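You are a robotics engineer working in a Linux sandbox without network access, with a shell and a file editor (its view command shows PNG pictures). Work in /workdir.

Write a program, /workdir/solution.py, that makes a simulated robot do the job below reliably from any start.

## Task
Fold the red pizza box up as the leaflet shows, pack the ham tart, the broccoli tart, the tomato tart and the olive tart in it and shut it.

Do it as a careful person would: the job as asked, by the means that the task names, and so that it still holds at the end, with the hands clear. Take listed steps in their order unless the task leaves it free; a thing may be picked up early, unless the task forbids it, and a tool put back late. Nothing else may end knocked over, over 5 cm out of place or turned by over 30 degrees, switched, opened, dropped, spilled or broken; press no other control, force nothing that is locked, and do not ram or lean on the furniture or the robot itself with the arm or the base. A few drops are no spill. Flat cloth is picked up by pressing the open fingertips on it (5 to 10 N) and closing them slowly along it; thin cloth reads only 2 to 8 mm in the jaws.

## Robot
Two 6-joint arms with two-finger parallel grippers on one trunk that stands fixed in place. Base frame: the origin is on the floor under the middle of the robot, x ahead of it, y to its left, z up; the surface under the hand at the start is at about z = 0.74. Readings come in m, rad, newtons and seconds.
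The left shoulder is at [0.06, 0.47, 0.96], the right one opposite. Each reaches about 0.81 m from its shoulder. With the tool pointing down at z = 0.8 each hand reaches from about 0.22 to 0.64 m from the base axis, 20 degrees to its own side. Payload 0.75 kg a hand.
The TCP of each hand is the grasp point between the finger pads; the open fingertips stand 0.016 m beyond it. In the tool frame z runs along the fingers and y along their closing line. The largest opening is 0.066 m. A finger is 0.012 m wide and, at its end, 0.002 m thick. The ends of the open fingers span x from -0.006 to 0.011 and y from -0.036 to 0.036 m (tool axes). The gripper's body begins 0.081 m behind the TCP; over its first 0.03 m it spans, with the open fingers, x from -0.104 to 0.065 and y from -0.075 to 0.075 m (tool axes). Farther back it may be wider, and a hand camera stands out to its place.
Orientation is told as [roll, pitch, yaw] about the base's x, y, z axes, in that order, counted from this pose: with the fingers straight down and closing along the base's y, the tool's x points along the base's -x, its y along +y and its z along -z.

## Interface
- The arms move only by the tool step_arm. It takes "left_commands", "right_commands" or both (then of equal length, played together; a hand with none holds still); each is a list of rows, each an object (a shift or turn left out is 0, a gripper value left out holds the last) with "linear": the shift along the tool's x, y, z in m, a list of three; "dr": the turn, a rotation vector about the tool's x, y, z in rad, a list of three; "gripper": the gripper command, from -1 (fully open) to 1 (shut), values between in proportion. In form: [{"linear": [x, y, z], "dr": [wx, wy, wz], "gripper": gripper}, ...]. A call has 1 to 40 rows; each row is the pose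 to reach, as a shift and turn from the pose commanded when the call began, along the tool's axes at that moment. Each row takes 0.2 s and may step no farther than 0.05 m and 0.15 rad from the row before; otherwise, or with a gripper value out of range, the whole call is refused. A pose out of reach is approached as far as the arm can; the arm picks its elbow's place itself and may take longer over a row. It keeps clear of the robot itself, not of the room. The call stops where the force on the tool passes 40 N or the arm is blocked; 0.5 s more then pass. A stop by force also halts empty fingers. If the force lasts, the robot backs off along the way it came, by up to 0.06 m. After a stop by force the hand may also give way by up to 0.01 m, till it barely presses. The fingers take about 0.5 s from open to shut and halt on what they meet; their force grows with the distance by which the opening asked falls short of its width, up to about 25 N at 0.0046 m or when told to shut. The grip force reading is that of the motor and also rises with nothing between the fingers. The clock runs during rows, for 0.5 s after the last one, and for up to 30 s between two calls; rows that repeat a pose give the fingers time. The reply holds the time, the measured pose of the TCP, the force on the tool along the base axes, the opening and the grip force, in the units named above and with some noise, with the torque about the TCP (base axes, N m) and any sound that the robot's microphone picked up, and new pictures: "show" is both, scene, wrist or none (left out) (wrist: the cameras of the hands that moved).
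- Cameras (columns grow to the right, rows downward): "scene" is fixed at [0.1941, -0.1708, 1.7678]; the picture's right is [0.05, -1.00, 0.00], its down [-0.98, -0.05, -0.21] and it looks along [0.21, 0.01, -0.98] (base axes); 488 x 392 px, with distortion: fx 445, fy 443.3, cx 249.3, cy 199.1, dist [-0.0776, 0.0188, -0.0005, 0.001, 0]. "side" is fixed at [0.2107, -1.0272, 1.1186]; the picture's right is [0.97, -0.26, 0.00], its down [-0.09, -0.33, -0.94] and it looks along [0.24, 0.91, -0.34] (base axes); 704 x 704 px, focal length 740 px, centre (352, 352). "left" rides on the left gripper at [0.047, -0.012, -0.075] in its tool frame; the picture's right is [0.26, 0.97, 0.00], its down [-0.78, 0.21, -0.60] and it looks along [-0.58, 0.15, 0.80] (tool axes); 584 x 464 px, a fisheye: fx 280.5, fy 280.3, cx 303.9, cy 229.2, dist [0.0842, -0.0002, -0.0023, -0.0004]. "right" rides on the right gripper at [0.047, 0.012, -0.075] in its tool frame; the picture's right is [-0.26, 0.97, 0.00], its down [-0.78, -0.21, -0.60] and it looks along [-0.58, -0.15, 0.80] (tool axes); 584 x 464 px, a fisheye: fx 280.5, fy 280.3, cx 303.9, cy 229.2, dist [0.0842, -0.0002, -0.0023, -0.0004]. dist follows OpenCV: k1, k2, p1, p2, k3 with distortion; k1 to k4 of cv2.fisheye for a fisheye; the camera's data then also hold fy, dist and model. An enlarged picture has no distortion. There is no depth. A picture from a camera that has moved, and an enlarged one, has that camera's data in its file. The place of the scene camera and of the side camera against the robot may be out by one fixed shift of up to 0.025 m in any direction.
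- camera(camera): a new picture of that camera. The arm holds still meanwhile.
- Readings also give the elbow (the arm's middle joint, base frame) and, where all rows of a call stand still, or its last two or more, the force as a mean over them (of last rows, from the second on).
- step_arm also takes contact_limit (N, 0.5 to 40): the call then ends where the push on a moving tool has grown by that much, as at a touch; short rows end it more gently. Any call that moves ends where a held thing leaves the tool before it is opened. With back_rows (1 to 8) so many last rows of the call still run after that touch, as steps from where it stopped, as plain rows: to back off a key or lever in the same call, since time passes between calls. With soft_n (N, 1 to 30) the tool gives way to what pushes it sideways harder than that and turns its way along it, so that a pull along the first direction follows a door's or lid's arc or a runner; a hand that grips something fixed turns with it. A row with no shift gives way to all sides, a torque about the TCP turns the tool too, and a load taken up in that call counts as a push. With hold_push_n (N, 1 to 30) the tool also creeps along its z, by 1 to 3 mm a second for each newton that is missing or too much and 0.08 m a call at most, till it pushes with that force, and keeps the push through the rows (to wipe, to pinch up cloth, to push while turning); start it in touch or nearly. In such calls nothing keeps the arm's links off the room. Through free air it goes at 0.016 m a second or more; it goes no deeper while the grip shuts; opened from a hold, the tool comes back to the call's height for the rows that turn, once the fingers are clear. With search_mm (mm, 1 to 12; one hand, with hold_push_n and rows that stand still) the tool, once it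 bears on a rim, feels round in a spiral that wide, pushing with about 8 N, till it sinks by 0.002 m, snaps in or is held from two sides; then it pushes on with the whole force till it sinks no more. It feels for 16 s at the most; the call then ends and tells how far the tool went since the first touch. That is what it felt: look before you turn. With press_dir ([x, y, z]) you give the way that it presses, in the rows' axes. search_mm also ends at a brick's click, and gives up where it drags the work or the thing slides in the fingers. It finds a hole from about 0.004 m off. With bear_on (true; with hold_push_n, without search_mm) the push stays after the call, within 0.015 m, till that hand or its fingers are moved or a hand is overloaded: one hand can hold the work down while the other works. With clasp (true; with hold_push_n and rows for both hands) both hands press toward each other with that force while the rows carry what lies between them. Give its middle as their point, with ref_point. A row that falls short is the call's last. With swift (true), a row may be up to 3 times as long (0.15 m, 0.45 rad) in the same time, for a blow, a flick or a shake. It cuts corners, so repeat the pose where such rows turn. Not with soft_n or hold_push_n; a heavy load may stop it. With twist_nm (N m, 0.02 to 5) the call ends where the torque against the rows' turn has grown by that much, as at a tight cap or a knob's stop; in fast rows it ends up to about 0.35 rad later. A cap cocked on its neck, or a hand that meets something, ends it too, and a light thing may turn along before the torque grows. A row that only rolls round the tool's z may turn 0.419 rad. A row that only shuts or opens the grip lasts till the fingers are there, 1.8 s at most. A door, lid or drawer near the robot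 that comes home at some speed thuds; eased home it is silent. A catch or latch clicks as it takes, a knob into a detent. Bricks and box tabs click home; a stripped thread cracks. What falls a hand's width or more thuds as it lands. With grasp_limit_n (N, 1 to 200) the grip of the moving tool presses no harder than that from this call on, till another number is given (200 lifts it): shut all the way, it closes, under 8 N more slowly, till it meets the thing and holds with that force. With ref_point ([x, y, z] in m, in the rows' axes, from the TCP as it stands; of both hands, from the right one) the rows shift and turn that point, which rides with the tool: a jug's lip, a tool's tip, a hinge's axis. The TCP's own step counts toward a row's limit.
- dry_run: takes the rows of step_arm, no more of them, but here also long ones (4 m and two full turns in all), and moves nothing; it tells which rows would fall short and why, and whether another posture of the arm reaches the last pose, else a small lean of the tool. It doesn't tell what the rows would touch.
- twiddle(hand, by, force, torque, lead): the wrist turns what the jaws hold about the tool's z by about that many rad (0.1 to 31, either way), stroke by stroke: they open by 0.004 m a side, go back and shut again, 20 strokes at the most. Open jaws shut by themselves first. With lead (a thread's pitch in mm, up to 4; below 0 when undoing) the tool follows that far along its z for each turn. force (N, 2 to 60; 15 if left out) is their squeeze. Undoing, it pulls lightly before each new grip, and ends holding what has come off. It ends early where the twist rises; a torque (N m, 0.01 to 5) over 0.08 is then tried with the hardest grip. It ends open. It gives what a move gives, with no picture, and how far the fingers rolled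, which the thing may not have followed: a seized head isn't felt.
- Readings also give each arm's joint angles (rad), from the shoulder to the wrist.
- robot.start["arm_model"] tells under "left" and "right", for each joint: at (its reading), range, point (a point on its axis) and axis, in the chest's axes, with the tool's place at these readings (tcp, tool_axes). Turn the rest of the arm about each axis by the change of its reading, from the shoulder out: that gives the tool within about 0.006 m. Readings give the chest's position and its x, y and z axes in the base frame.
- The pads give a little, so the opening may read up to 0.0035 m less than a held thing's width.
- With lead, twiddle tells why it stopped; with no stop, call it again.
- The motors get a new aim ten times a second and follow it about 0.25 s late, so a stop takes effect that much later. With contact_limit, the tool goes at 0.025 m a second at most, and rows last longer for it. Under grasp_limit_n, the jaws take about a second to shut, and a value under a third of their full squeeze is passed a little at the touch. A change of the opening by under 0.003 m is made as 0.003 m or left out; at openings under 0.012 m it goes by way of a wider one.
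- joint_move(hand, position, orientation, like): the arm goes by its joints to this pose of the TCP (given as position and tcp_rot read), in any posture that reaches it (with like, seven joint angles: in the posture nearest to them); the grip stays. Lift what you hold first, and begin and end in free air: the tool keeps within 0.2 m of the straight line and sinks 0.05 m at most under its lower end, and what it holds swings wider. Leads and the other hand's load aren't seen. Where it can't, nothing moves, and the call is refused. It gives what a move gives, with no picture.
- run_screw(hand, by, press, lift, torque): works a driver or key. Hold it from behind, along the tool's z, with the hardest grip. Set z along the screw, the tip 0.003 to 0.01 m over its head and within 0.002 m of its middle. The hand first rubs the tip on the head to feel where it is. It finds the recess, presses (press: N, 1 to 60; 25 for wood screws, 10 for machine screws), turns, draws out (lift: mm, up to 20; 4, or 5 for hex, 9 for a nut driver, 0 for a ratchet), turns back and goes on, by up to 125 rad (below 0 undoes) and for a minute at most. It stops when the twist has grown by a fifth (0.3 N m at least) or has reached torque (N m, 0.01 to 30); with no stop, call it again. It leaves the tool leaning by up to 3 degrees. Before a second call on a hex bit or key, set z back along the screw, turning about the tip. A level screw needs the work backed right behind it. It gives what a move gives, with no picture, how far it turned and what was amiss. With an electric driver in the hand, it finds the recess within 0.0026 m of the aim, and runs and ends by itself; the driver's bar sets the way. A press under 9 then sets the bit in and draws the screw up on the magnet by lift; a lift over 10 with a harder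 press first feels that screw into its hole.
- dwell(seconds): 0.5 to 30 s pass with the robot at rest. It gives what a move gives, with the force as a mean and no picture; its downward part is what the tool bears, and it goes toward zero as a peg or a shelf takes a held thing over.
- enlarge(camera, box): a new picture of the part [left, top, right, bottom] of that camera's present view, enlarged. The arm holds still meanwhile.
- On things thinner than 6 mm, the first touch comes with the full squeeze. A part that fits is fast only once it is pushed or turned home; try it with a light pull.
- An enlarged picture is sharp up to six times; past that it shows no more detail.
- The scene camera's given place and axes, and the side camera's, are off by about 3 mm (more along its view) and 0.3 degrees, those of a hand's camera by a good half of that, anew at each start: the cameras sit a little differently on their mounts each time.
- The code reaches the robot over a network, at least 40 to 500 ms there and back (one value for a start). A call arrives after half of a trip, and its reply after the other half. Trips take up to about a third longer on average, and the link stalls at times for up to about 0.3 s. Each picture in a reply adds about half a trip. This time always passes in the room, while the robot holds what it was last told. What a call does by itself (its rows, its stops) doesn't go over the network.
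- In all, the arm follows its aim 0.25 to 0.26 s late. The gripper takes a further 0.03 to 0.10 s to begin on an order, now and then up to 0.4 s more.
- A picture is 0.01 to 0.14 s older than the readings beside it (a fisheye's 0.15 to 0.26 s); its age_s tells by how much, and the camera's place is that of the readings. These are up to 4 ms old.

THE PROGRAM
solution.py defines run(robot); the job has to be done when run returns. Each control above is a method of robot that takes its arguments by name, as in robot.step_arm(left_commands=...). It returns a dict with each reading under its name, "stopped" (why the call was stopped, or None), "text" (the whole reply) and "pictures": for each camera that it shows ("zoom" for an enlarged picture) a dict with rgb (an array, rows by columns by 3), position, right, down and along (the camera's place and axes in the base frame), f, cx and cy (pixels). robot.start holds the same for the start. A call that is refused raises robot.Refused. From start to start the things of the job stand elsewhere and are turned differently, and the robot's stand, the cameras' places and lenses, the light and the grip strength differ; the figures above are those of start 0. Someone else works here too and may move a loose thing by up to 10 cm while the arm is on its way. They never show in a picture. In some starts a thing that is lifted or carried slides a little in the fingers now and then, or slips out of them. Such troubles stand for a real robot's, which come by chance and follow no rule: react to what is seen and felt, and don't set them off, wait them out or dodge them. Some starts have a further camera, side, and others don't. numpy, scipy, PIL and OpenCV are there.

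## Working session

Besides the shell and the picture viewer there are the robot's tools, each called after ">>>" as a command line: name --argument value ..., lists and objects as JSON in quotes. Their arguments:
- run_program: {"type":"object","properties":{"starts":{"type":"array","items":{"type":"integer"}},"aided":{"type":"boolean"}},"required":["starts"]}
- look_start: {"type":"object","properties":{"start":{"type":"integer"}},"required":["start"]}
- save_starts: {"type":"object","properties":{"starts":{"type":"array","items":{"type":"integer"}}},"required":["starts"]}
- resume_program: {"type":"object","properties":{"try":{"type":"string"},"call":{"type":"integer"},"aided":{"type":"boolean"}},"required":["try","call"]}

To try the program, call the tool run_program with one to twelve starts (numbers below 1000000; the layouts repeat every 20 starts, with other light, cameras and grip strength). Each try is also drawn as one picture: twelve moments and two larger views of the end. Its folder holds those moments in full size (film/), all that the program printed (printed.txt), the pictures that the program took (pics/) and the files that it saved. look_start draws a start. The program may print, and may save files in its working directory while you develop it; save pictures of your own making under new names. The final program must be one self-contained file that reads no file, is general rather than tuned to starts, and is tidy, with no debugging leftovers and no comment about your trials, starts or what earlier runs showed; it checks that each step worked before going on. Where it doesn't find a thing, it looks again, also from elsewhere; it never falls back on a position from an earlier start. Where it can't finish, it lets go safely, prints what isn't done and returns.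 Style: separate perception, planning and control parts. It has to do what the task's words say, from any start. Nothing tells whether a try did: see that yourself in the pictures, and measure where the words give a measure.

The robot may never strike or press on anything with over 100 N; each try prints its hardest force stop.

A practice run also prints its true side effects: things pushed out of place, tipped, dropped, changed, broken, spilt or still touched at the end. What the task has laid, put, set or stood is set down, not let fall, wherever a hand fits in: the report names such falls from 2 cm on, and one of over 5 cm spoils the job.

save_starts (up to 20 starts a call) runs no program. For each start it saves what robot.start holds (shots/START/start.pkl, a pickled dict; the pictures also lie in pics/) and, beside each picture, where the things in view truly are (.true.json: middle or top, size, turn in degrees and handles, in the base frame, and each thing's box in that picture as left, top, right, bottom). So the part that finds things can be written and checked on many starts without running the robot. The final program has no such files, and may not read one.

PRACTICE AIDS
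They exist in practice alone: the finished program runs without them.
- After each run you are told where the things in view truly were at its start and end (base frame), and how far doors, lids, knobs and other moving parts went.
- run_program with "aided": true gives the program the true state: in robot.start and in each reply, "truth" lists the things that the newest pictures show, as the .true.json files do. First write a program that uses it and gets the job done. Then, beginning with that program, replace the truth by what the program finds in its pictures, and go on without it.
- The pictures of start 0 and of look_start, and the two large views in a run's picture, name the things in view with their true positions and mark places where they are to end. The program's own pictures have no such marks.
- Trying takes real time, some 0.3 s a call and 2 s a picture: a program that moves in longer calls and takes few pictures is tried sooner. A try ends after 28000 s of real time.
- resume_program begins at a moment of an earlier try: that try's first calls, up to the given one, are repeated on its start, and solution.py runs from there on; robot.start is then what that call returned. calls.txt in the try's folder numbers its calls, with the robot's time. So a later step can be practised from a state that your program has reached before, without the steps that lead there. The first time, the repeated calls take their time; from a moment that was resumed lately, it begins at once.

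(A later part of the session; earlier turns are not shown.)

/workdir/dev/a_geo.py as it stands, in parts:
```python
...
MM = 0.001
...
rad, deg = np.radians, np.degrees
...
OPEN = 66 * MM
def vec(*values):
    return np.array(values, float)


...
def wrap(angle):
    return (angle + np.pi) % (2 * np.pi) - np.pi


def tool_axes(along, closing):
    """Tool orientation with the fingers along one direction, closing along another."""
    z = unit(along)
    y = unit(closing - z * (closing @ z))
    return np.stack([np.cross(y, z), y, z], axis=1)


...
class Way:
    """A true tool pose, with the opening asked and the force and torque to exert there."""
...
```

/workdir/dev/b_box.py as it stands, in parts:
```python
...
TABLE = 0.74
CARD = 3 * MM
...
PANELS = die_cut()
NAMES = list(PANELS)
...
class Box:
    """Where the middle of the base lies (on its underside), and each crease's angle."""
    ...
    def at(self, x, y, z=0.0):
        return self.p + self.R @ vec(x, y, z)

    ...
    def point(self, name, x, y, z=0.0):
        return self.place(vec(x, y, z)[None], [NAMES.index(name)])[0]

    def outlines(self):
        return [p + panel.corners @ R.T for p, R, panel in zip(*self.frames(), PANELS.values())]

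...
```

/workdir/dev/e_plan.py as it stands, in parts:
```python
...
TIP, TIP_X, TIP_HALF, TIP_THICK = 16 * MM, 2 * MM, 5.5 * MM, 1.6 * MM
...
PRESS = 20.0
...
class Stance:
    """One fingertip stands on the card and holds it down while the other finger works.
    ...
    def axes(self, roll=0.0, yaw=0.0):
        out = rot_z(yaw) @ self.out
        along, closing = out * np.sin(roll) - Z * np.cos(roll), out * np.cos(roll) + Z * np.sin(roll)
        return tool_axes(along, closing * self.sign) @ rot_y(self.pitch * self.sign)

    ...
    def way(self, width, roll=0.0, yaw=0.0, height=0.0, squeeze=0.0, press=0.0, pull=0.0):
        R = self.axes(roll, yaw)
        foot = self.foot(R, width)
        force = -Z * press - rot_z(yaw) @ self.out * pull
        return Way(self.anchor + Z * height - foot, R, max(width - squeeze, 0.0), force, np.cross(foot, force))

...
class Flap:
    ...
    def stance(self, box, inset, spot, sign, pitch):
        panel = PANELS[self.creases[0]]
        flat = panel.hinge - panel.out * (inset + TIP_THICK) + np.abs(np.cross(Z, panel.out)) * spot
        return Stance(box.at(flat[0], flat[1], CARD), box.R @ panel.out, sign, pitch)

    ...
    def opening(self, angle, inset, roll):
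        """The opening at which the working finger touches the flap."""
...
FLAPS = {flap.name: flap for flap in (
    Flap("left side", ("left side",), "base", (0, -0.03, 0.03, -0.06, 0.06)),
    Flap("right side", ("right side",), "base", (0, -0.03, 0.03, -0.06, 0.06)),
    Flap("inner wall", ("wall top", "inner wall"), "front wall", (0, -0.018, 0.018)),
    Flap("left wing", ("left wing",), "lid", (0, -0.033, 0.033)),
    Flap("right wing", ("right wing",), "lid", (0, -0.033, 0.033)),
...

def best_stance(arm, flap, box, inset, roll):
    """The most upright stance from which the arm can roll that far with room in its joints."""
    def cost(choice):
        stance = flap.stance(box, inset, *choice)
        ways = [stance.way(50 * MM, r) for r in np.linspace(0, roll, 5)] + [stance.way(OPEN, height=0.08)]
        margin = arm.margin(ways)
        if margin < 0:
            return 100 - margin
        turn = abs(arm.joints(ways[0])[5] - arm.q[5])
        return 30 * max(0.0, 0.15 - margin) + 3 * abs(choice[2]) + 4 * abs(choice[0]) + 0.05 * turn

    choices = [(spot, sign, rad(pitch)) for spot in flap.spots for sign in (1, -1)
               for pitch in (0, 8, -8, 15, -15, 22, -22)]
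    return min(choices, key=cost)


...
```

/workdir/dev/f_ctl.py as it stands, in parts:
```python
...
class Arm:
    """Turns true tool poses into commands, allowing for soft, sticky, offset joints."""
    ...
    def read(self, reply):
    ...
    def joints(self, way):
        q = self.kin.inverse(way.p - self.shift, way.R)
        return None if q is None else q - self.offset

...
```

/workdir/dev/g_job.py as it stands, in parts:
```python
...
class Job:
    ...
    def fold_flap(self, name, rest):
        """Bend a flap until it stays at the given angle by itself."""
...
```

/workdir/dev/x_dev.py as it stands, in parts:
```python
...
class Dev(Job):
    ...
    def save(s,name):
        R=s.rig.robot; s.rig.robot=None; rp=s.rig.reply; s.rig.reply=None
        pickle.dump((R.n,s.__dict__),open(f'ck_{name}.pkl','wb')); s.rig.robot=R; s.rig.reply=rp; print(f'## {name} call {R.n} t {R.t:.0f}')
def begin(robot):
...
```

```bash
cd /workdir; cat dev/g_job.py dev/x_dev.py dev/e11.py dev/e12.py
```

```text
# ---------------------------------------------------------------------------
# The job
# ---------------------------------------------------------------------------

ELASTIC, KEPT = rad(15.5), 0.63


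class Job:
    def __init__(self, rig):
        self.rig = rig
        self.left, self.right = rig.left, rig.right
        self.box = None

    # -- looking ------------------------------------------------------------

    def find_blank(self):
        view = View(self.rig.reply["pictures"]["scene"])
        guess = search_box(view, Box(vec(0.4, -0.1, TABLE), 0.0), rad(np.arange(-180, 180, 4)), 0.5)
        self.box = fit_box(view, guess, (6, 4, 3, 2)).box

    def calibrate_arm(self, arm):
        rig, shots = self.rig, []
        for way in calibration_ways(arm.side, self.box):
            if arm.margin([way]) < 0.05:
                continue
            rig.travel(arm, way, TABLE + 0.12)
            view = rig.picture(arm)
            guess = search_box(view, self.box, self.box.heading + rad(np.arange(-10, 11, 2)), 0.08)
            seen = fit_box(view, guess, (20, 12, 8, 5, 3, 2), slack=8)
            if len(seen.edges) > 60 and seen.share > 0.5:
                shots.append(Shot(arm.q, view, seen.edges))
        self.box, error = calibrate(arm, shots, self.box, arm is self.left)
        arm.goal = Way(*arm.pose())
        self.log("cal", arm.side, [len(s.edges) for s in shots], error, deg(arm.offset), arm.shift * 1000, arm.seat[:3] * 1000)

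    def look(self, creases=(), low=0.0, high=0.0):
        """Update the box from the right hand's camera; these creases may be anywhere in a range."""
        view = self.rig.picture(self.right)
        box = self.box
        if creases:
            still = [name for name in NAMES if name not in carried_by(creases[0])]
            box = fit_box(view, box, (20, 12, 6, 3), names=still).box
            box = scan_creases(view, box, creases, low, high)
        seen = fit_box(view, box, (5, 3, 2) if creases else (20, 12, 6, 3, 2), loose=creases)
        self.box = seen.box
        self.saw(view, seen, creases)

    # -- folding ------------------------------------------------------------

    def stand(self, stance, width, roll=0.0, yaw=0.0):
        """Set the anchor finger down and press; returns the stance as it turned out."""
        rig, arm = self.rig, self.right
        rig.move(arm, [stance.way(width, roll, yaw, height=75 * MM)], hold=0)
        rig.move(arm, [stance.way(width, roll, yaw, height=8 * MM)], speed=0.014)
        rig.settle(arm)
        rig.move(arm, [stance.way(width, roll, yaw), stance.way(width, roll, yaw, press=10)], speed=0.003)
        self.log("stand", stance.out @ (stance.as_felt(arm).anchor - stance.anchor) * 1000, (stance.as_felt(arm).anchor - stance.anchor)[2] * 1000, arm.force)
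        felt = stance.as_felt(arm)
        sunk = Z * (felt.anchor - stance.anchor)[2]
        arm.goal = arm.goal.shifted(sunk)
        return replace(stance, anchor=stance.anchor + sunk)

    def step_off(self, stance, width, roll=0.0, yaw=0.0):
        return [stance.way(width, roll, yaw, height=6 * MM), stance.way(width, roll / 2, yaw, height=40 * MM),
                stance.way(OPEN, 0, yaw, height=85 * MM)]

    def lift_flap(self, flap, choice, top_roll, grip=10.0, pull=5.0, turn=0.05, press=24.0):
        """Pinch a low flap by its edge and roll the hand, so that friction takes the edge along."""
        rig, arm = self.rig, self.right
        angle = flap.angle(self.box)
        inset = min(flap.widest_inset(angle, 2.5 * MM), 16 * MM)
        first = rad(-2.3)
        width = flap.opening(angle, inset, first)
        wide = min(width + 4 * MM, OPEN)
        stance = self.stand(flap.stance(self.box, inset, *choice), wide, first)
        rig.move(arm, [stance.way(wide, first, press=press), stance.way(width, first, squeeze=9 * MM, press=press)],
                 hold=2, grasp_limit_n=grip)
        self.log("closed", width * 1000, arm.width * 1000, arm.grip_force, arm.force, (stance.as_felt(arm).anchor - stance.anchor) * 1000)
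        held = arm.width
        ways, roll = [], first
        while roll < top_roll:
            roll = min(top_roll, roll + min(turn, 0.006 * (1 + len(ways))))
            span = held - inset * (1 - np.cos(roll)) - (inset * np.sin(roll)) ** 2 / (2 * (width - inset))
            ways.append(stance.way(span, roll, squeeze=9 * MM, press=press, pull=pull))
        for part in (ways[:5], ways[5:]) if self.split else (ways,):
            rig.move(arm, part, turn=0.14, hold=0)
            self.log("lift", grip, pull, deg(turn), press, "w", (arm.goal.width + 0.009) * 1000, arm.width * 1000, stance.out @ (stance.as_felt(arm).anchor - stance.anchor) * 1000, (stance.as_felt(arm).anchor - stance.anchor)[2] * 1000, arm.force, self.true(flap.creases))
        stance, held = stance.as_felt(arm), arm.width
        rig.move(arm, [stance.way(held, top_roll, squeeze=-3 * MM, press=8), stance.way(held + 3 * MM, top_roll)]
                 + self.step_off(stance, wide, top_roll), speed=0.012, grasp_limit_n=200)

    def survey(self, flap, choice, low=None):
        """Look down on a flap, whose angle is known or else is no less than low."""
        way = flap.stance(self.box, 20 * MM, *choice[:2], 0.0).way(OPEN, height=170 * MM)
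        self.rig.travel(self.right, way, HOVER + TIP)
        count = len(flap.creases)
        if low is None:
            self.look()
        else:
            self.look(flap.creases, low / count, rad(110) / count)

    def overfold_flap(self, flap, choice, peak, top_roll):
        """Squeeze a raised flap upright and roll it on over to the peak angle."""
        rig, arm = self.rig, self.right
        angle = flap.angle(self.box)
        inset = min(flap.widest_inset(angle, 3 * MM), 50 * MM)
        stance = self.stand(flap.stance(self.box, inset, *choice), OPEN)
        bend, back = overfold_path(flap, stance, inset, angle, peak, top_roll)
        for part in np.array_split(bend, 3):
            rig.move(arm, list(part), speed=0.004, turn=0.05, hold=0, grasp_limit_n=200)
            self.log("over", inset * 1000, arm.goal.width * 1000, arm.width * 1000, arm.grip_force, stance.out @ (stance.as_felt(arm).anchor - stance.anchor) * 1000, arm.force[2], self.true(flap.creases))
        rig.move(arm, back + self.step_off(stance, OPEN), speed=0.012)

    def fold_flap(self, name, rest):
        """Bend a flap until it stays at the given angle by itself."""
        flap, rig, arm = FLAPS[name], self.rig, self.right
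        count = len(flap.creases)
        top_roll = rad(35)
        choice = best_stance(arm, flap, self.box, 30 * MM, top_roll)
        self.log("==", name, choice[0], choice[1], deg(choice[2]))
        self.survey(flap, choice)
        peak = rest / KEPT + count * ELASTIC
        for _ in range(8):
            angle = flap.angle(self.box)
            if angle > rest - rad(4):
                return
            if angle < rad(30):
                self.lift_flap(flap, choice, top_roll)
            else:
                self.overfold_flap(flap, choice, peak, top_roll)
            self.survey(flap, choice, angle - rad(4))
        raise Failure(f"the {name} won't stay folded")


import pickle,base64,zlib
np.set_printoptions(precision=1, suppress=True, linewidth=160)
class Counted:
    def __init__(s,robot,n=0): s.r=robot; s.n=n; s.start=robot.start; s.Refused=robot.Refused; s.truth={}; s.t=0
    def __getattr__(s,k):
        def f(**a):
            r=getattr(s.r,k)(**a); s.n+=1; s.t=r.get('time',s.t)
            for t in r.get('truth') or []: s.truth[t['name'].replace('red pizza box ','').replace('lid wing','wing').replace('lid flap','flap')]=dict(t,n=s.n)
            ex=[l for l in r['text'].split('\n') if l and not l.startswith(('time:','left_','right_','chest','right joints','left joints','stops so far'))]
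            if r.get('stopped') or any('sound' in l or 'short' in l or 'click' in l for l in ex): print('   !!',s.n,str(ex)[:200])
            return r
        return f
def fmt(x): return f'{x:.1f}' if isinstance(x,(float,np.floating)) else str(x)
class Dev(Job):
    def log(s,*a): print(*map(fmt,a))
    def true(s,names):
        R=s.rig.robot; return 'T'+'+'.join(f"{R.truth[n]['now']:.0f}" if n in R.truth and R.truth[n]['n']==R.n else '?' for n in names)
    def saw(s,view,seen,creases):
        R=s.rig.robot; t=R.truth.get('red pizza box'); b=seen.box
        print(f"  saw#{R.n} n{len(seen.edges)} {seen.share:.2f}",b.p[:2]*1000,f"z{(b.p[2]-TABLE)*1000:.1f} h{deg(b.heading):.1f}",'+'.join(f'{deg(b.angles[n]):.0f}' for n in creases),s.true(creases) if creases else '')
        pickle.dump((view.p,view.R,view.pivot,np.packbits(view.clear),b.p,b.heading,b.angles,{n:t['now'] for n,t in R.truth.items() if 'now' in t and t['n']==R.n},int(view.rgb.sum())),open(f'look{R.n:03d}.pkl','wb'))
    def zoom(s,P,half,c='side'):
        v=s.cams[c]; x,y=v.project(np.array(P)); H,W=v.lens['hw']; a=half*v.lens['f']/np.linalg.norm(P-v.p); b=a*H/W
        return s.rig.robot.enlarge(camera=c,box=[int(max(0,x-a)),int(max(0,y-b)),int(min(W,x+a)),int(min(H,y+b))])
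    def save(s,name):
        R=s.rig.robot; s.rig.robot=None; rp=s.rig.reply; s.rig.reply=None
        pickle.dump((R.n,s.__dict__),open(f'ck_{name}.pkl','wb')); s.rig.robot=R; s.rig.reply=rp; print(f'## {name} call {R.n} t {R.t:.0f}')
def begin(robot):
    import sys,types
    m=sys.modules['sol']=types.ModuleType('sol')
    for k,c in list(globals().items()):
        if isinstance(c,type) and c.__module__==__name__: c.__module__='sol'; setattr(m,k,c)
    if 'STATE' in globals():
        n,d=pickle.loads(zlib.decompress(base64.b64decode(STATE)))
        j=Dev.__new__(Dev); j.__dict__=d; j.rig.robot=Counted(robot,n); j.rig.reply=robot.start; return j
    j=Dev(Rig(Counted(robot))); j.cams={}
    for c in ('side','scene'):
        if c in robot.start['pictures']:
            v=View(robot.start['pictures'][c]); v.lens={k:x for k,x in v.lens.items() if k!='rgb'}; v.lens['hw']=v.rgb.shape[:2]; v.rgb=v.log=v.red=v.clear=None; j.cams[c]=v
    return j
def run(robot):
    j=begin(robot); j.find_blank(); j.calibrate_arm(j.right); j.save('cal')
    j.fold_flap('left side',rad(86)); j.save('ls')
def trial(j,name,n=1,**k):
    f=FLAPS[name]; top=rad(k.pop('top',35)); c=best_stance(j.right,f,j.box,.01,top); print('==',name,c[0],c[1],deg(c[2]))
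    j.survey(f,c)
    for i in range(n): j.lift_flap(f,c,top,**k); j.survey(f,c,0.)
def run(robot):
    j=begin(robot); j.right.adrift=j.left.adrift=True; j.split=True
    trial(j,'left side',2)
    trial(j,'left wing',2,top=30)
```

```bash
cd /workdir; cat > dev/e13.py <<'E'
def run(robot):
    j=begin(robot); j.right.adrift=j.left.adrift=True; j.split=False
    j.fold_flap('left side',rad(86)); j.save('ls')
E
./mk e13.py runs/027_start0/ck_cal.pkl; cat tmp/L.py; cat tmp/t5.py; cat dev/mont.py
```

```text
import glob,json,pickle,sys,time
exec(''.join(open(f).read() for f in sorted(glob.glob('/workdir/dev/[a-w]_*.py'))))
np.set_printoptions(precision=1, suppress=True, linewidth=160)
def load(p):
    d=json.load(open(p+'.json')); d['rgb']=cv2.imread(p+'.png')[...,::-1].copy(); return d
def draw(v,s,k=1):
    im=cv2.resize(v.rgb[...,::-1],None,fx=k,fy=k); m=cv2.resize(v.clear,None,fx=k,fy=k)
    cv2.drawContours(im,cv2.findContours(m,cv2.RETR_LIST,cv2.CHAIN_APPROX_SIMPLE)[0],-1,(255,255,0))
    if s:
        for q in expected_edges(v,s.box).pixels: cv2.circle(im,(int((q[0]+.5)*k),int((q[1]+.5)*k)),1,(255,0,0),-1)
        for q in s.edges.pixels: cv2.circle(im,(int((q[0]+.5)*k),int((q[1]+.5)*k)),1,(0,255,0),-1)
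    return im
def sheet(ims,cols):
    h,w=ims[0].shape[:2]; W=np.zeros((h*((len(ims)+cols-1)//cols),w*cols,3),np.uint8)
    for i,im in enumerate(ims): W[i//cols*h:i//cols*h+h,i%cols*w:i%cols*w+w]=cv2.resize(im,(w,h))
    cv2.imwrite('/workdir/tmp/a.png',W)
def truths(s):
    T={}
    for f in glob.glob(f'/workdir/shots/{s}/pics/*.true.json'):
        for t in json.load(open(f))['things']: T[t['name']]=t
    return T
def looks(run):
    out=[]; pics=[load(f[:-4]) for f in sorted(glob.glob(run+'/pics/*_right.png')+glob.glob(run+'/pics/*_left.png'))]
    fs=sorted(glob.glob(run+'/look*.pkl'))
    for i,f in enumerate(fs):
        n=int(f.split('look')[-1][:-4]); p,R,piv,clear,bp,h,ang,T,*k=pickle.load(open(f,'rb'))
        c=min(pics,key=lambda c:abs(int(c['rgb'].sum())-k[0])) if k else pics[i-len(fs)]
        v=View(c); v.p,v.R,v.pivot=p,R,piv; v.clear=np.unpackbits(clear)[:v.clear.size].reshape(v.clear.shape)
        out.append((n,v,Box(bp,h,ang),T))
    return out
exec(open('/workdir/tmp/L.py').read())
ims=[]
for n,v,b,T in looks(sys.argv[1]):
    if str(n) in sys.argv[2:]: ims.append(draw(v,fit_box(v,b,(2,))))
sheet(ims,3)
import sys
from PIL import Image,ImageDraw
def mont(files,cols,w,out='tmp/a.png'):
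    ims=[Image.open(f).convert('RGB') for f in files]
    ims=[im.resize((w,int(im.height*w/im.width)),Image.LANCZOS) for im in ims]
    h=max(im.height for im in ims); rows=(len(ims)+cols-1)//cols
    W=Image.new('RGB',(cols*w,rows*h))
    for i,(f,im) in enumerate(zip(files,ims)):
        ImageDraw.Draw(im).text((3,3),f.split('/')[-1][:-4],fill=(255,255,0)); W.paste(im,((i%cols)*w,(i//cols)*h))
    W.save(out)
if __name__=='__main__': mont(sys.argv[3:],int(sys.argv[1]),int(sys.argv[2]))
```

>>> resume_program --try "027_start0" --call 17 --aided true

```text
start 0: the program ran to its end; ended at 167 s after 63 calls; force stops 0; side effects: none; picture: runs/031_start0/film.png
truly, at the start (base frame, m): red pizza box middle [0.376, -0.22, 0.741], turned -171.0 degrees; ham tart middle [0.365, 0.156, 0.758], turned 80.0 degrees; red pizza box inside top [0.376, -0.221, 0.743], turned -171.0 degrees; broccoli tart middle [0.377, 0.021, 0.759], turned 151.0 degrees; tomato tart middle [0.457, 0.164, 0.759], turned 106.0 degrees; olive tart middle [0.536, -0.019, 0.756], turned -139.0 degrees; red pizza box front wall middle [0.358, -0.103, 0.741], turned to -0.0 degrees (shut 90.0, open 0.0); red pizza box wall top middle [0.354, -0.073, 0.741], turned to -0.0 degrees (shut 90.0, open 0.0); red pizza box right front ear middle [0.247, -0.121, 0.741], turned to -0.0 degrees (shut 90.0, open 0.0); red pizza box inner wall middle [0.349, -0.044, 0.741], turned to -0.0 degrees (shut 90.0, open 0.0); red pizza box right side middle [0.264, -0.237, 0.741], turned to 0.0 degrees (shut 90.0, open 0.0); serving slate middle [0.46, 0.085, 0.744], turned -90.0 degrees; red pizza box left front ear middle [0.47, -0.087, 0.741], turned to -0.0 degrees (shut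 90.0, open 0.0); red pizza box left side middle [0.488, -0.203, 0.741], turned to 0.0 degrees (shut 90.0, open 0.0); red pizza box back wall middle [0.394, -0.337, 0.741], turned to -0.0 degrees (shut 90.0, open 0.0); red pizza box right back ear middle [0.282, -0.353, 0.741], turned to 0.0 degrees (shut 90.0, open 0.0)
truly, at the end (base frame, m): red pizza box middle [0.327, -0.239, 0.742], turned -166.0 degrees; ham tart middle [0.365, 0.156, 0.758], turned 80.0 degrees; red pizza box inside top [0.327, -0.241, 0.743], turned -166.0 degrees; broccoli tart middle [0.377, 0.021, 0.759], turned 151.0 degrees; tomato tart middle [0.457, 0.164, 0.759], turned 106.0 degrees; olive tart middle [0.536, -0.019, 0.756], turned -139.0 degrees; red pizza box left side middle [0.434, -0.213, 0.752], turned to 24.1 degrees (shut 90.0, open 0.0); red pizza box left front ear middle [0.406, -0.099, 0.752], turned to -0.0 degrees (shut 90.0, open 0.0); red pizza box left back ear middle [0.462, -0.327, 0.752], turned to -0.0 degrees (shut 90.0, open 0.0); red pizza box front wall middle [0.298, -0.124, 0.742], turned to 0.1 degrees (shut 90.0, open 0.0); red pizza box back wall middle [0.355, -0.354, 0.742], turned to 0.0 degrees (shut 90.0, open 0.0); red pizza box wall top middle [0.291, -0.095, 0.742], turned to -0.0 degrees (shut 90.0, open 0.0); serving slate middle [0.46, 0.085, 0.744], turned -90.0 degrees; red pizza box inner wall middle [0.284, -0.067, 0.742], turned to -0.0 degrees (shut 90.0, open 0.0); box leaflet middle [0.731, -0.282, 0.873], turned -83.0 degrees; red pizza box left lid wing middle [0.482, -0.443, 0.742], turned to 0.8 degrees (shut 90.0, open 0.0)
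truly, parts that move: red pizza box front wall turns from 90 (shut) to 0 (open) degrees: -0 at the start, -0 to 0.1 on the way, 0.1 at the end; red pizza box wall top turns from 90 (shut) to 0 (open) degrees: -0 at the start, -0 to -0 on the way, -0 at the end; red pizza box right front ear turns from 90 (shut) to 0 (open) degrees: -0 at the start, -0.3 to 0.3 on the way, 0.3 at the end; red pizza box inner wall turns from 90 (shut) to 0 (open) degrees: -0 at the start, -0 to -0 on the way, -0 at the end; red pizza box right side turns from 90 (shut) to 0 (open) degrees: 0 at the start, 0 to 0 on the way, 0 at the end; red pizza box left front ear turns from 90 (shut) to 0 (open) degrees: -0 at the start, -0.6 to -0 on the way, -0 at the end; red pizza box left side turns from 90 (shut) to 0 (open) degrees: 0 at the start, 0 to 134.7 on the way, 24.1 at the end; red pizza box back wall turns from 90 (shut) to 0 (open) degrees: -0 at the start, -0 to 2.4 on the way, 0 at the end
== left side 0 -1 0.0
  saw#20 n142 0.85 [ 380.  -216.5] z0.9 h9.2  
stand 1.8 0.7 [-4.1 -3.4  6.8]
closed 63.6 61.2 9.9 [ 8.   5.2 18. ] [2.5 1.4 0. ]
lift 10.0 5.0 2.9 24.0 w 59.0 49.6 1.4 -0.2 [ 6.5  4.2 15.5] T0
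  saw#31 n138 0.84 [ 376.6 -216.9] z0.6 h9.1 1 T0
stand 0.5 0.9 [ 6.4  3.  13.3]
closed 63.5 63.4 9.1 [ 7.3  4.8 19.3] [ 0.8  0.6 -0.1]
lift 10.0 5.0 2.9 24.0 w 61.2 52.8 2.0 -0.1 [ 8.2  5.6 14.7] T13
  saw#39 n140 0.85 [ 376.3 -217.2] z0.8 h9.1 13 T13
stand -0.1 0.5 [ 0.8  0.8 14.2]
closed 62.8 63.2 9.3 [ 8.2  4.4 20.5] [ 0.5 -0.   0.1]
lift 10.0 5.0 2.9 24.0 w 60.4 55.2 3.1 0.3 [13.8  6.3 12.6] T58
  saw#47 n140 0.85 [ 375.1 -217.6] z0.7 h9.1 25 T26
stand 0.1 0.7 [ 4.8  3.7 14.4]
closed 61.4 61.8 10.0 [-3.5 -2.5 21. ] [ 0.1 -0.  -0. ]
lift 10.0 5.0 2.9 24.0 w 58.0 49.0 1.8 -0.0 [10.   5.1 14. ] T77
  saw#56 n138 0.84 [ 373.4 -217.5] z0.5 h9.1 36 T37
stand 1.2 0.9 [ 9.3  4.8 13.8]
over 22.6 40.8 41.2 0.1 2.8 13.9 T73
over 22.6 21.2 20.2 0.0 2.3 13.7 T114
over 22.6 8.1 10.4 7.5 3.1 12.6 T135
  saw#68 n127 0.88 [ 364.6 -219.4] z0.3 h9.5 68 T69
stand 1.2 1.1 [-2.5 -1.1 11.1]
over 47.6 62.4 63.4 0.0 1.4 10.4 T24
over 47.6 36.9 37.4 0.0 1.9 14.2 T24
over 47.6 21.3 21.2 0.1 1.7 12.0 T24
  saw#80 n13 0.10 [ 382.4 -223.8] z0.4 h17.3 108 T24
## ls call 80 t 167
```

View /workdir/runs/031_start0/film.png

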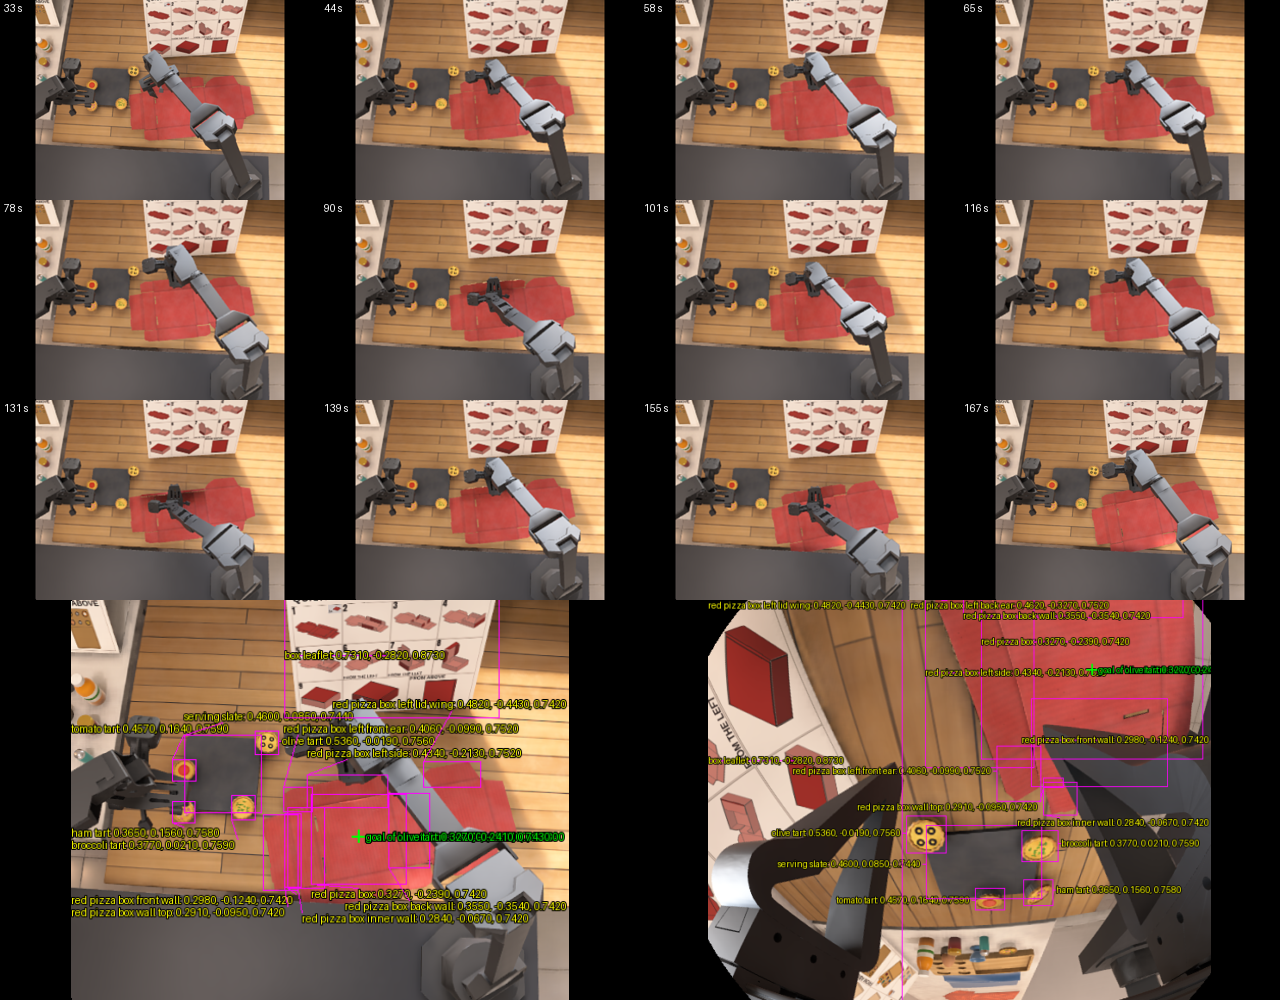

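```bash
cd /workdir
python3 - <<'E'
import re
p='dev/e_plan.py'; s=open(p).read()
s=s[:s.index('def best_stance')]
s+='''def strain(arm, ways):
    """How ill a path suits the arm: 0 with room in all joints, over 100 if out of reach."""
    margin = arm.margin(ways)
    if margin < 0:
        return 100 - margin
    return 30 * max(0.0, 0.15 - margin) + 0.05 * abs(arm.joints(ways[0])[5] - arm.q[5])


def best_stance(arm, flap, box, roll):
    """The most upright stance from which the arm can roll that far with room in its joints."""
    def cost(choice):
        stances = [flap.stance(box, inset, *choice) for inset in (5 * MM, 45 * MM)]
        ways = [s.way(50 * MM, r) for s in stances for r in np.linspace(0, roll, 4)]
        return strain(arm, ways + [stances[0].way(OPEN, height=0.08)]) + 3 * abs(choice[2]) + 4 * abs(choice[0])

    choices = [(spot, sign, rad(pitch)) for spot in flap.spots for sign in (1, -1)
               for pitch in (0, 8, -8, 15, -15, 22, -22)]
    best = min(choices, key=cost)
    return best, cost(best)


def overfold_path(flap, stance, inset, start, peak, top_roll):
    """Poses that squeeze and roll a raised flap from one angle to another; and those that let it back."""
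    bend, back = [], []
    for angle in np.linspace(start, peak, 2 + int((peak - start) / rad(5))):
        roll = np.clip(angle - rad(60), 0, top_roll)
        width = min(flap.opening(angle, inset, roll), OPEN)
        load = np.clip((angle - start) / rad(40), 0, 1)
        bend.append(stance.way(width, roll, squeeze=4 * MM * load, press=PRESS, pull=5 * load))
        back.append(stance.way(min(width + 3 * MM, OPEN), roll, press=8))
    return bend, back[::-1][1::2]


EAR_ROLL, EAR_SWING = rad(5), rad((-48, 15))


def ear_stance(box, name, sign):
    """The anchor stands on the floor behind the ear's crease; returns the stance and its way of turning."""
    panel = PANELS[name]
    inward = -X * np.sign(panel.hinge[0])
    turning = np.cross(panel.out, inward)[2]
    crease = vec(PANELS[panel.parent].hinge[0], panel.hinge[1], CARD)
    anchor = crease + inward * 20 * MM - panel.out * (51 * MM + TIP_THICK)
    return Stance(box.at(*anchor), box.R @ panel.out, sign, rad(12) * turning), turning


def ear_path(stance, turning, width):
    """Swing the open working finger round to turn the ear in, then close on it."""
    swing = [stance.way(OPEN, EAR_ROLL, yaw * turning, press=PRESS) for yaw in np.linspace(*EAR_SWING, 14)]
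    return swing + [stance.way(w, EAR_ROLL, EAR_SWING[1] * turning, press=PRESS) for w in np.linspace(OPEN, width, 12)]


def wall_grip(box, name, sign, width, height=0.0):
    """The fingers astride the middle of an upright wall."""
    panel = PANELS[name]
    middle = box.point(name, *(panel.hinge + panel.out * 25 * MM))
    return Way(middle + Z * (TIP + height), tool_axes(-Z, box.R @ panel.out * sign), width)


def extent(box):
    """The least and the greatest x and y of the box."""
    corners = np.concatenate(box.outlines())[:, :2]
    return corners.min(0), corners.max(0)


def slide_path(box, x, y, heading, limit):
    """Places of the box on its way to a new one, held back where it would pass the limit in x or y."""
    places = []
    for t in np.linspace(0, 1, 13)[1:]:
        moved = replace(box, p=box.p + (vec(x, y, box.p[2]) - box.p) * t, heading=box.heading + wrap(heading - box.heading) * t)
        places.append(replace(moved, p=moved.p - vec(*np.maximum(extent(moved)[1] - limit, 0), 0)))
    return places


'''
open(p,'w').write(s)
E
cat tmp/lay.py; cat > tmp/r1.py <<'E'
exec(open('/workdir/tmp/L.py').read())
st=pickle.load(open('/workdir/shots/0/start.pkl','rb')); arm=Arm('right',st); arm.offset=rad([0,0,0,1,-1,5.]) 
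s,t=ear_stance(Box(vec(.4,-.2,TABLE),0.),'left front ear',1); print('hand top lean',-s.axes()[:,2])
s,t=ear_stance(Box(vec(.4,-.2,TABLE),0.),'right front ear',-1); print('hand top lean',-s.axes()[:,2])
for x in (.38,.40,.42):
 for h in (-20,-10,0,10):
  for y in (-.22,-.3,-.38):
    b=Box(vec(x,y,TABLE),rad(h)); r=[]
    for n in FLAPS:
        c,k=best_stance(arm,FLAPS[n],b,rad(35)); r.append(f'{k:5.1f}/{deg(c[2]):3.0f}')
    for n in NAMES:
        if 'ear' in n:
            r.append('%5.1f'%min(strain(arm,ear_path(*ear_stance(b,n,sg),.013)[::3]) for sg in (1,-1)))
    print(x,h,y,*r)
E
python3 tmp/r1.py
```

```text
import json,glob,numpy as np,cv2,sys
sys.path.insert(0,'dev')
from vis0 import HALF
W=np.full((4*330,5*400,3),255,np.uint8)
for s in range(20):
    T={}
    for f in glob.glob(f'shots/{s}/pics/*.true.json'):
        d=json.load(open(f)); d=d if isinstance(d,list) else d.get('things',d)
        for t in d: T[t['name']]=t
    if s==0: print(T.keys()); print(T.get('box leaflet')); print(T.get('serving slate'))
    im=np.full((330,400,3),255,np.uint8)
    px=lambda P:np.stack([200-(np.array(P)[...,1]+.2)*330,320-np.array(P)[...,0]*330],-1).round().astype(np.int32)
    def R(a): a=np.radians(a); return np.array([[np.cos(a),-np.sin(a)],[np.sin(a),np.cos(a)]])
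    b=T['red pizza box']; O=np.vstack([HALF,HALF[::-1]*[-1,1]])@R(b['yaw']+180).T+b['centre'][:2]
    cv2.fillPoly(im,[px(O)],(80,80,220)); cv2.polylines(im,[px(np.array([[1,1],[1,-1],[-1,-1],[-1,1]])*.088@R(b['yaw']).T+b['centre'][:2])],True,(0,0,0))
    for n,t in T.items():
        if 'pizza' in n or 'centre' not in t: continue
        c=np.array(t['centre'][:2]); sz=np.array(t['size'][:2])/2
        if n.endswith('tart') : cv2.circle(im,tuple(int(x) for x in px(c)),9,(0,200,220),2)
        else: cv2.polylines(im,[px(np.array([[1,1],[1,-1],[-1,-1],[-1,1]])*sz@R(t.get('yaw',0)).T+c)],True,(90,90,90))
    cv2.line(im,tuple(int(x) for x in px([.19,.5])),tuple(int(x) for x in px([.19,-.9])),(0,0,0))
    cv2.circle(im,tuple(int(x) for x in px([.06,.47])),int(.526*330+.07*330),(0,160,0),1); cv2.circle(im,tuple(int(x) for x in px([.06,.47])),int(.75*330),(0,160,0),1)
    cv2.circle(im,tuple(int(x) for x in px([.06,-.47])),int(.596*330),(200,0,0),1); cv2.circle(im,tuple(int(x) for x in px([.06,-.47])),3,(200,0,0),2)
    cv2.putText(im,str(s),(5,20),0,.6,(0,0,0),2); cv2.rectangle(im,(0,0),(399,329),(0,0,0))
    W[s//5*330:s//5*330+330,s%5*400:s%5*400+400]=im
cv2.imwrite('tmp/a.png',W)
hand top lean [ 0.2 -0.   1. ]
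hand top lean [-0.2 -0.   1. ]
0.38 -20 -0.22   0.1/  0   0.1/  0   0.0/  0   0.5/ -8   0.5/  8   0.0/  0   0.0   0.0   0.0   0.1
0.38 -20 -0.3   0.1/  0   0.1/  0   0.0/  0   0.9/-15   0.9/ 15   0.1/  0   0.0   0.1   1.1   0.1
0.38 -20 -0.38   0.2/  0   0.1/  0   0.0/  0   0.8/ 15   0.4/ -8   0.1/  0   0.0   0.1   3.7   3.1
0.38 -10 -0.22   0.1/  0   0.1/  0   0.0/  0   0.9/-15   0.5/  8   0.1/  0   0.0   0.1   0.0   0.1
0.38 -10 -0.3   0.1/  0   0.1/  0   0.0/  0   0.8/ 15   0.4/ -8   0.1/  0   0.0   0.1   1.8   1.4
0.38 -10 -0.38   0.3/  0   0.1/  0   0.0/  0   0.4/  8   0.0/  0   0.1/  0   0.0   0.1   4.4 100.0
0.38 0 -0.22   0.1/  0   0.1/  0   0.0/  0   0.8/ 15   0.0/  0   0.1/  0   0.0   0.1   0.1   0.0
0.38 0 -0.3   0.3/  0   0.1/  0   0.0/  0   0.6/  8   0.0/  0   0.1/  0   0.0   0.1   2.6   3.1
0.38 0 -0.38   0.5/ -8   0.0/  0   0.0/  0   0.4/  8   0.0/  0   0.1/  0   0.0   0.1 100.0 100.1
0.38 10 -0.22   0.2/  0   0.1/  0   0.0/  0   0.6/  8   0.0/  0   0.1/  0   0.0   0.1   0.1   0.9
0.38 10 -0.3   0.5/ -8   0.1/  0   0.0/  0   0.4/  8   0.0/  0   0.1/  0   0.0   0.1   3.3   4.4
0.38 10 -0.38   0.7/ -8   0.0/  0   0.0/  0   0.0/  0   0.0/  0   0.1/  0   0.0   0.1 100.0 100.1
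0.4 -20 -0.22   0.1/  0   0.1/  0   0.0/  0   0.5/ -8   0.5/  8   0.0/  0   0.0   0.0   0.0   0.1
0.4 -20 -0.3   0.1/  0   0.1/  0   0.0/  0   0.9/-15   0.6/  8   0.1/  0   0.0   0.1   0.1   0.1
0.4 -20 -0.38   0.2/  0   0.1/  0   0.0/  0   0.8/ 15   0.4/ -8   0.1/  0   0.0   0.1   2.7   2.5
0.4 -10 -0.22   0.1/  0   0.1/  0   0.0/  0   0.8/ -8   0.4/  0   0.1/  0   0.0   0.1   0.0   0.1
0.4 -10 -0.3   0.1/  0   0.1/  0   0.0/  0   0.8/ 15   0.4/ -8   0.1/  0   0.0   0.1   0.9   0.8
0.4 -10 -0.38   0.3/  0   0.1/  0   0.0/  0   0.4/  8   0.0/  0   0.1/  0   0.0   0.1   3.4   4.1
0.4 0 -0.22   0.1/  0   0.1/  0   0.0/  0   0.8/ 15   0.0/  0   0.1/  0   0.0   0.1   0.1   0.0
0.4 0 -0.3   0.3/  0   0.1/  0   0.0/  0   0.6/  8   0.0/  0   0.1/  0   0.0   0.1   1.6   2.5
0.4 0 -0.38   0.5/ -8   0.0/  0   0.0/  0   0.4/  8   0.0/  0   0.1/  0   0.0   0.1   4.1 100.0
0.4 10 -0.22   0.2/  0   0.1/  0   0.0/  0   0.7/  8   0.0/  0   0.1/  0   0.0   0.1   0.1   0.2
0.4 10 -0.3   0.5/ -8   0.0/  0   0.0/  0   0.4/  8   0.0/  0   0.1/  0   0.0   0.1   2.3   3.5
0.4 10 -0.38   0.8/ -8   0.0/  0   0.0/  0   0.0/  0   0.0/  0   0.1/  0   0.0   0.1 100.0 100.0
0.42 -20 -0.22   0.1/  0   0.1/  0   0.1/  0   0.5/ -8   0.5/  0   0.0/  0   0.0   0.1   0.0   0.1
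0.42 -20 -0.3   0.1/  0   0.1/  0   0.0/  0   0.9/-15   0.5/  8   0.1/  0   0.0   0.1   0.0   0.1
0.42 -20 -0.38   0.1/  0   0.1/  0   0.0/  0   0.8/ 15   0.1/  0   0.1/  0   0.0   0.1   1.7   1.7
0.42 -10 -0.22   0.1/  0   0.1/  0   0.0/  0   0.6/ -8   0.0/  0   0.1/  0   0.0   0.1   0.0   0.1
0.42 -10 -0.3   0.1/  0   0.1/  0   0.0/  0   0.8/ 15   0.0/  0   0.1/  0   0.0   0.1   0.1   0.2
0.42 -10 -0.38   0.3/  0   0.1/  0   0.0/  0   0.4/  8   0.0/  0   0.1/  0   0.0   0.1   2.4   3.3
0.42 0 -0.22   0.1/  0   0.1/  0   0.0/  0   0.8/ 15   0.0/  0   0.1/  0   0.0   0.1   0.1   0.0
0.42 0 -0.3   0.3/  0   0.1/  0   0.0/  0   0.6/  8   0.0/  0   0.1/  0   0.0   0.1   0.6   1.7
0.42 0 -0.38   0.6/ -8   0.0/  0   0.0/  0   0.4/  8   0.0/  0   0.1/  0   0.0   0.1   3.0   4.1
0.42 10 -0.22   0.2/  0   0.1/  0   0.0/  0   0.6/  8   0.0/  0   0.1/  0   0.0   0.1   0.1   0.0
0.42 10 -0.3   0.5/ -8   0.0/  0   0.0/  0   0.4/  8   0.0/  0   0.1/  0   0.0   0.1   1.3   2.5
0.42 10 -0.38   0.9/-15   0.0/  0   0.0/  0   0.0/  0   0.0/  0   0.1/  0   0.0   0.1   4.1   4.5
```

```bash
cd /workdir; sed -i 's/sign, rad(12) \* turning), turning/sign, -rad(12) * turning), turning/' dev/e_plan.py; sed -i 's/for x in (.38,.40,.42)/for x in (.39,.42)/; s/(-.22,-.3,-.38)/(-.22,-.39)/' tmp/r1.py; python3 tmp/r1.py; python3 tmp/lay.py >/dev/null
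```

```text
hand top lean [-0.2 -0.   1. ]
hand top lean [ 0.2 -0.   1. ]
0.39 -20 -0.22   0.1/  0   0.1/  0   0.0/  0   0.5/ -8   0.5/  8   0.0/  0   0.1   0.0   0.0   0.0
0.39 -20 -0.39   0.2/  0   0.1/  0   0.0/  0   0.8/ 15   0.4/ -8   0.1/  0   0.0   0.1   0.1   0.0
0.39 -10 -0.22   0.1/  0   0.1/  0   0.0/  0   0.9/-15   0.5/  8   0.1/  0   0.0   0.1   0.0   0.0
0.39 -10 -0.39   0.5/ -8   0.1/  0   0.0/  0   0.4/  8   0.0/  0   0.1/  0   0.0   0.1   0.1   0.0
0.39 0 -0.22   0.1/  0   0.1/  0   0.0/  0   0.8/ 15   0.0/  0   0.1/  0   0.0   0.1   0.1   0.0
0.39 0 -0.39   0.6/ -8   0.0/  0   0.0/  0   0.4/  0   0.0/  0   0.1/  0   0.0   0.1   0.1   0.0
0.39 10 -0.22   0.2/  0   0.1/  0   0.0/  0   0.7/  8   0.0/  0   0.1/  0   0.0   0.1   0.1   0.0
0.39 10 -0.39   0.8/-15   0.0/  0   0.0/  0   0.0/  0   0.0/  0   0.1/  0   0.0   0.1   0.1   0.0
0.42 -20 -0.22   0.1/  0   0.1/  0   0.1/  0   0.5/ -8   0.5/  0   0.0/  0   0.0   0.0   0.0   0.0
0.42 -20 -0.39   0.2/  0   0.1/  0   0.0/  0   0.8/ 15   0.0/  0   0.1/  0   0.0   0.1   0.1   0.0
0.42 -10 -0.22   0.1/  0   0.1/  0   0.0/  0   0.6/ -8   0.0/  0   0.1/  0   0.0   0.1   0.0   0.0
0.42 -10 -0.39   0.5/ -8   0.1/  0   0.0/  0   0.4/  8   0.0/  0   0.1/  0   0.0   0.1   0.1   0.0
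0.42 0 -0.22   0.1/  0   0.1/  0   0.0/  0   0.8/ 15   0.0/  0   0.1/  0   0.0   0.1   0.1   0.0
0.42 0 -0.39   0.6/ -8   0.0/  0   0.0/  0   0.4/  8   0.0/  0   0.1/  0   0.0   0.1   0.1   0.0
0.42 10 -0.22   0.2/  0   0.1/  0   0.0/  0   0.6/  8   0.0/  0   0.1/  0   0.0   0.1   0.1   0.0
0.42 10 -0.39   0.8/ 15   0.0/  0   0.0/  0   0.0/  0   0.0/  0   0.1/  0   0.0   0.1   0.1   0.0
```

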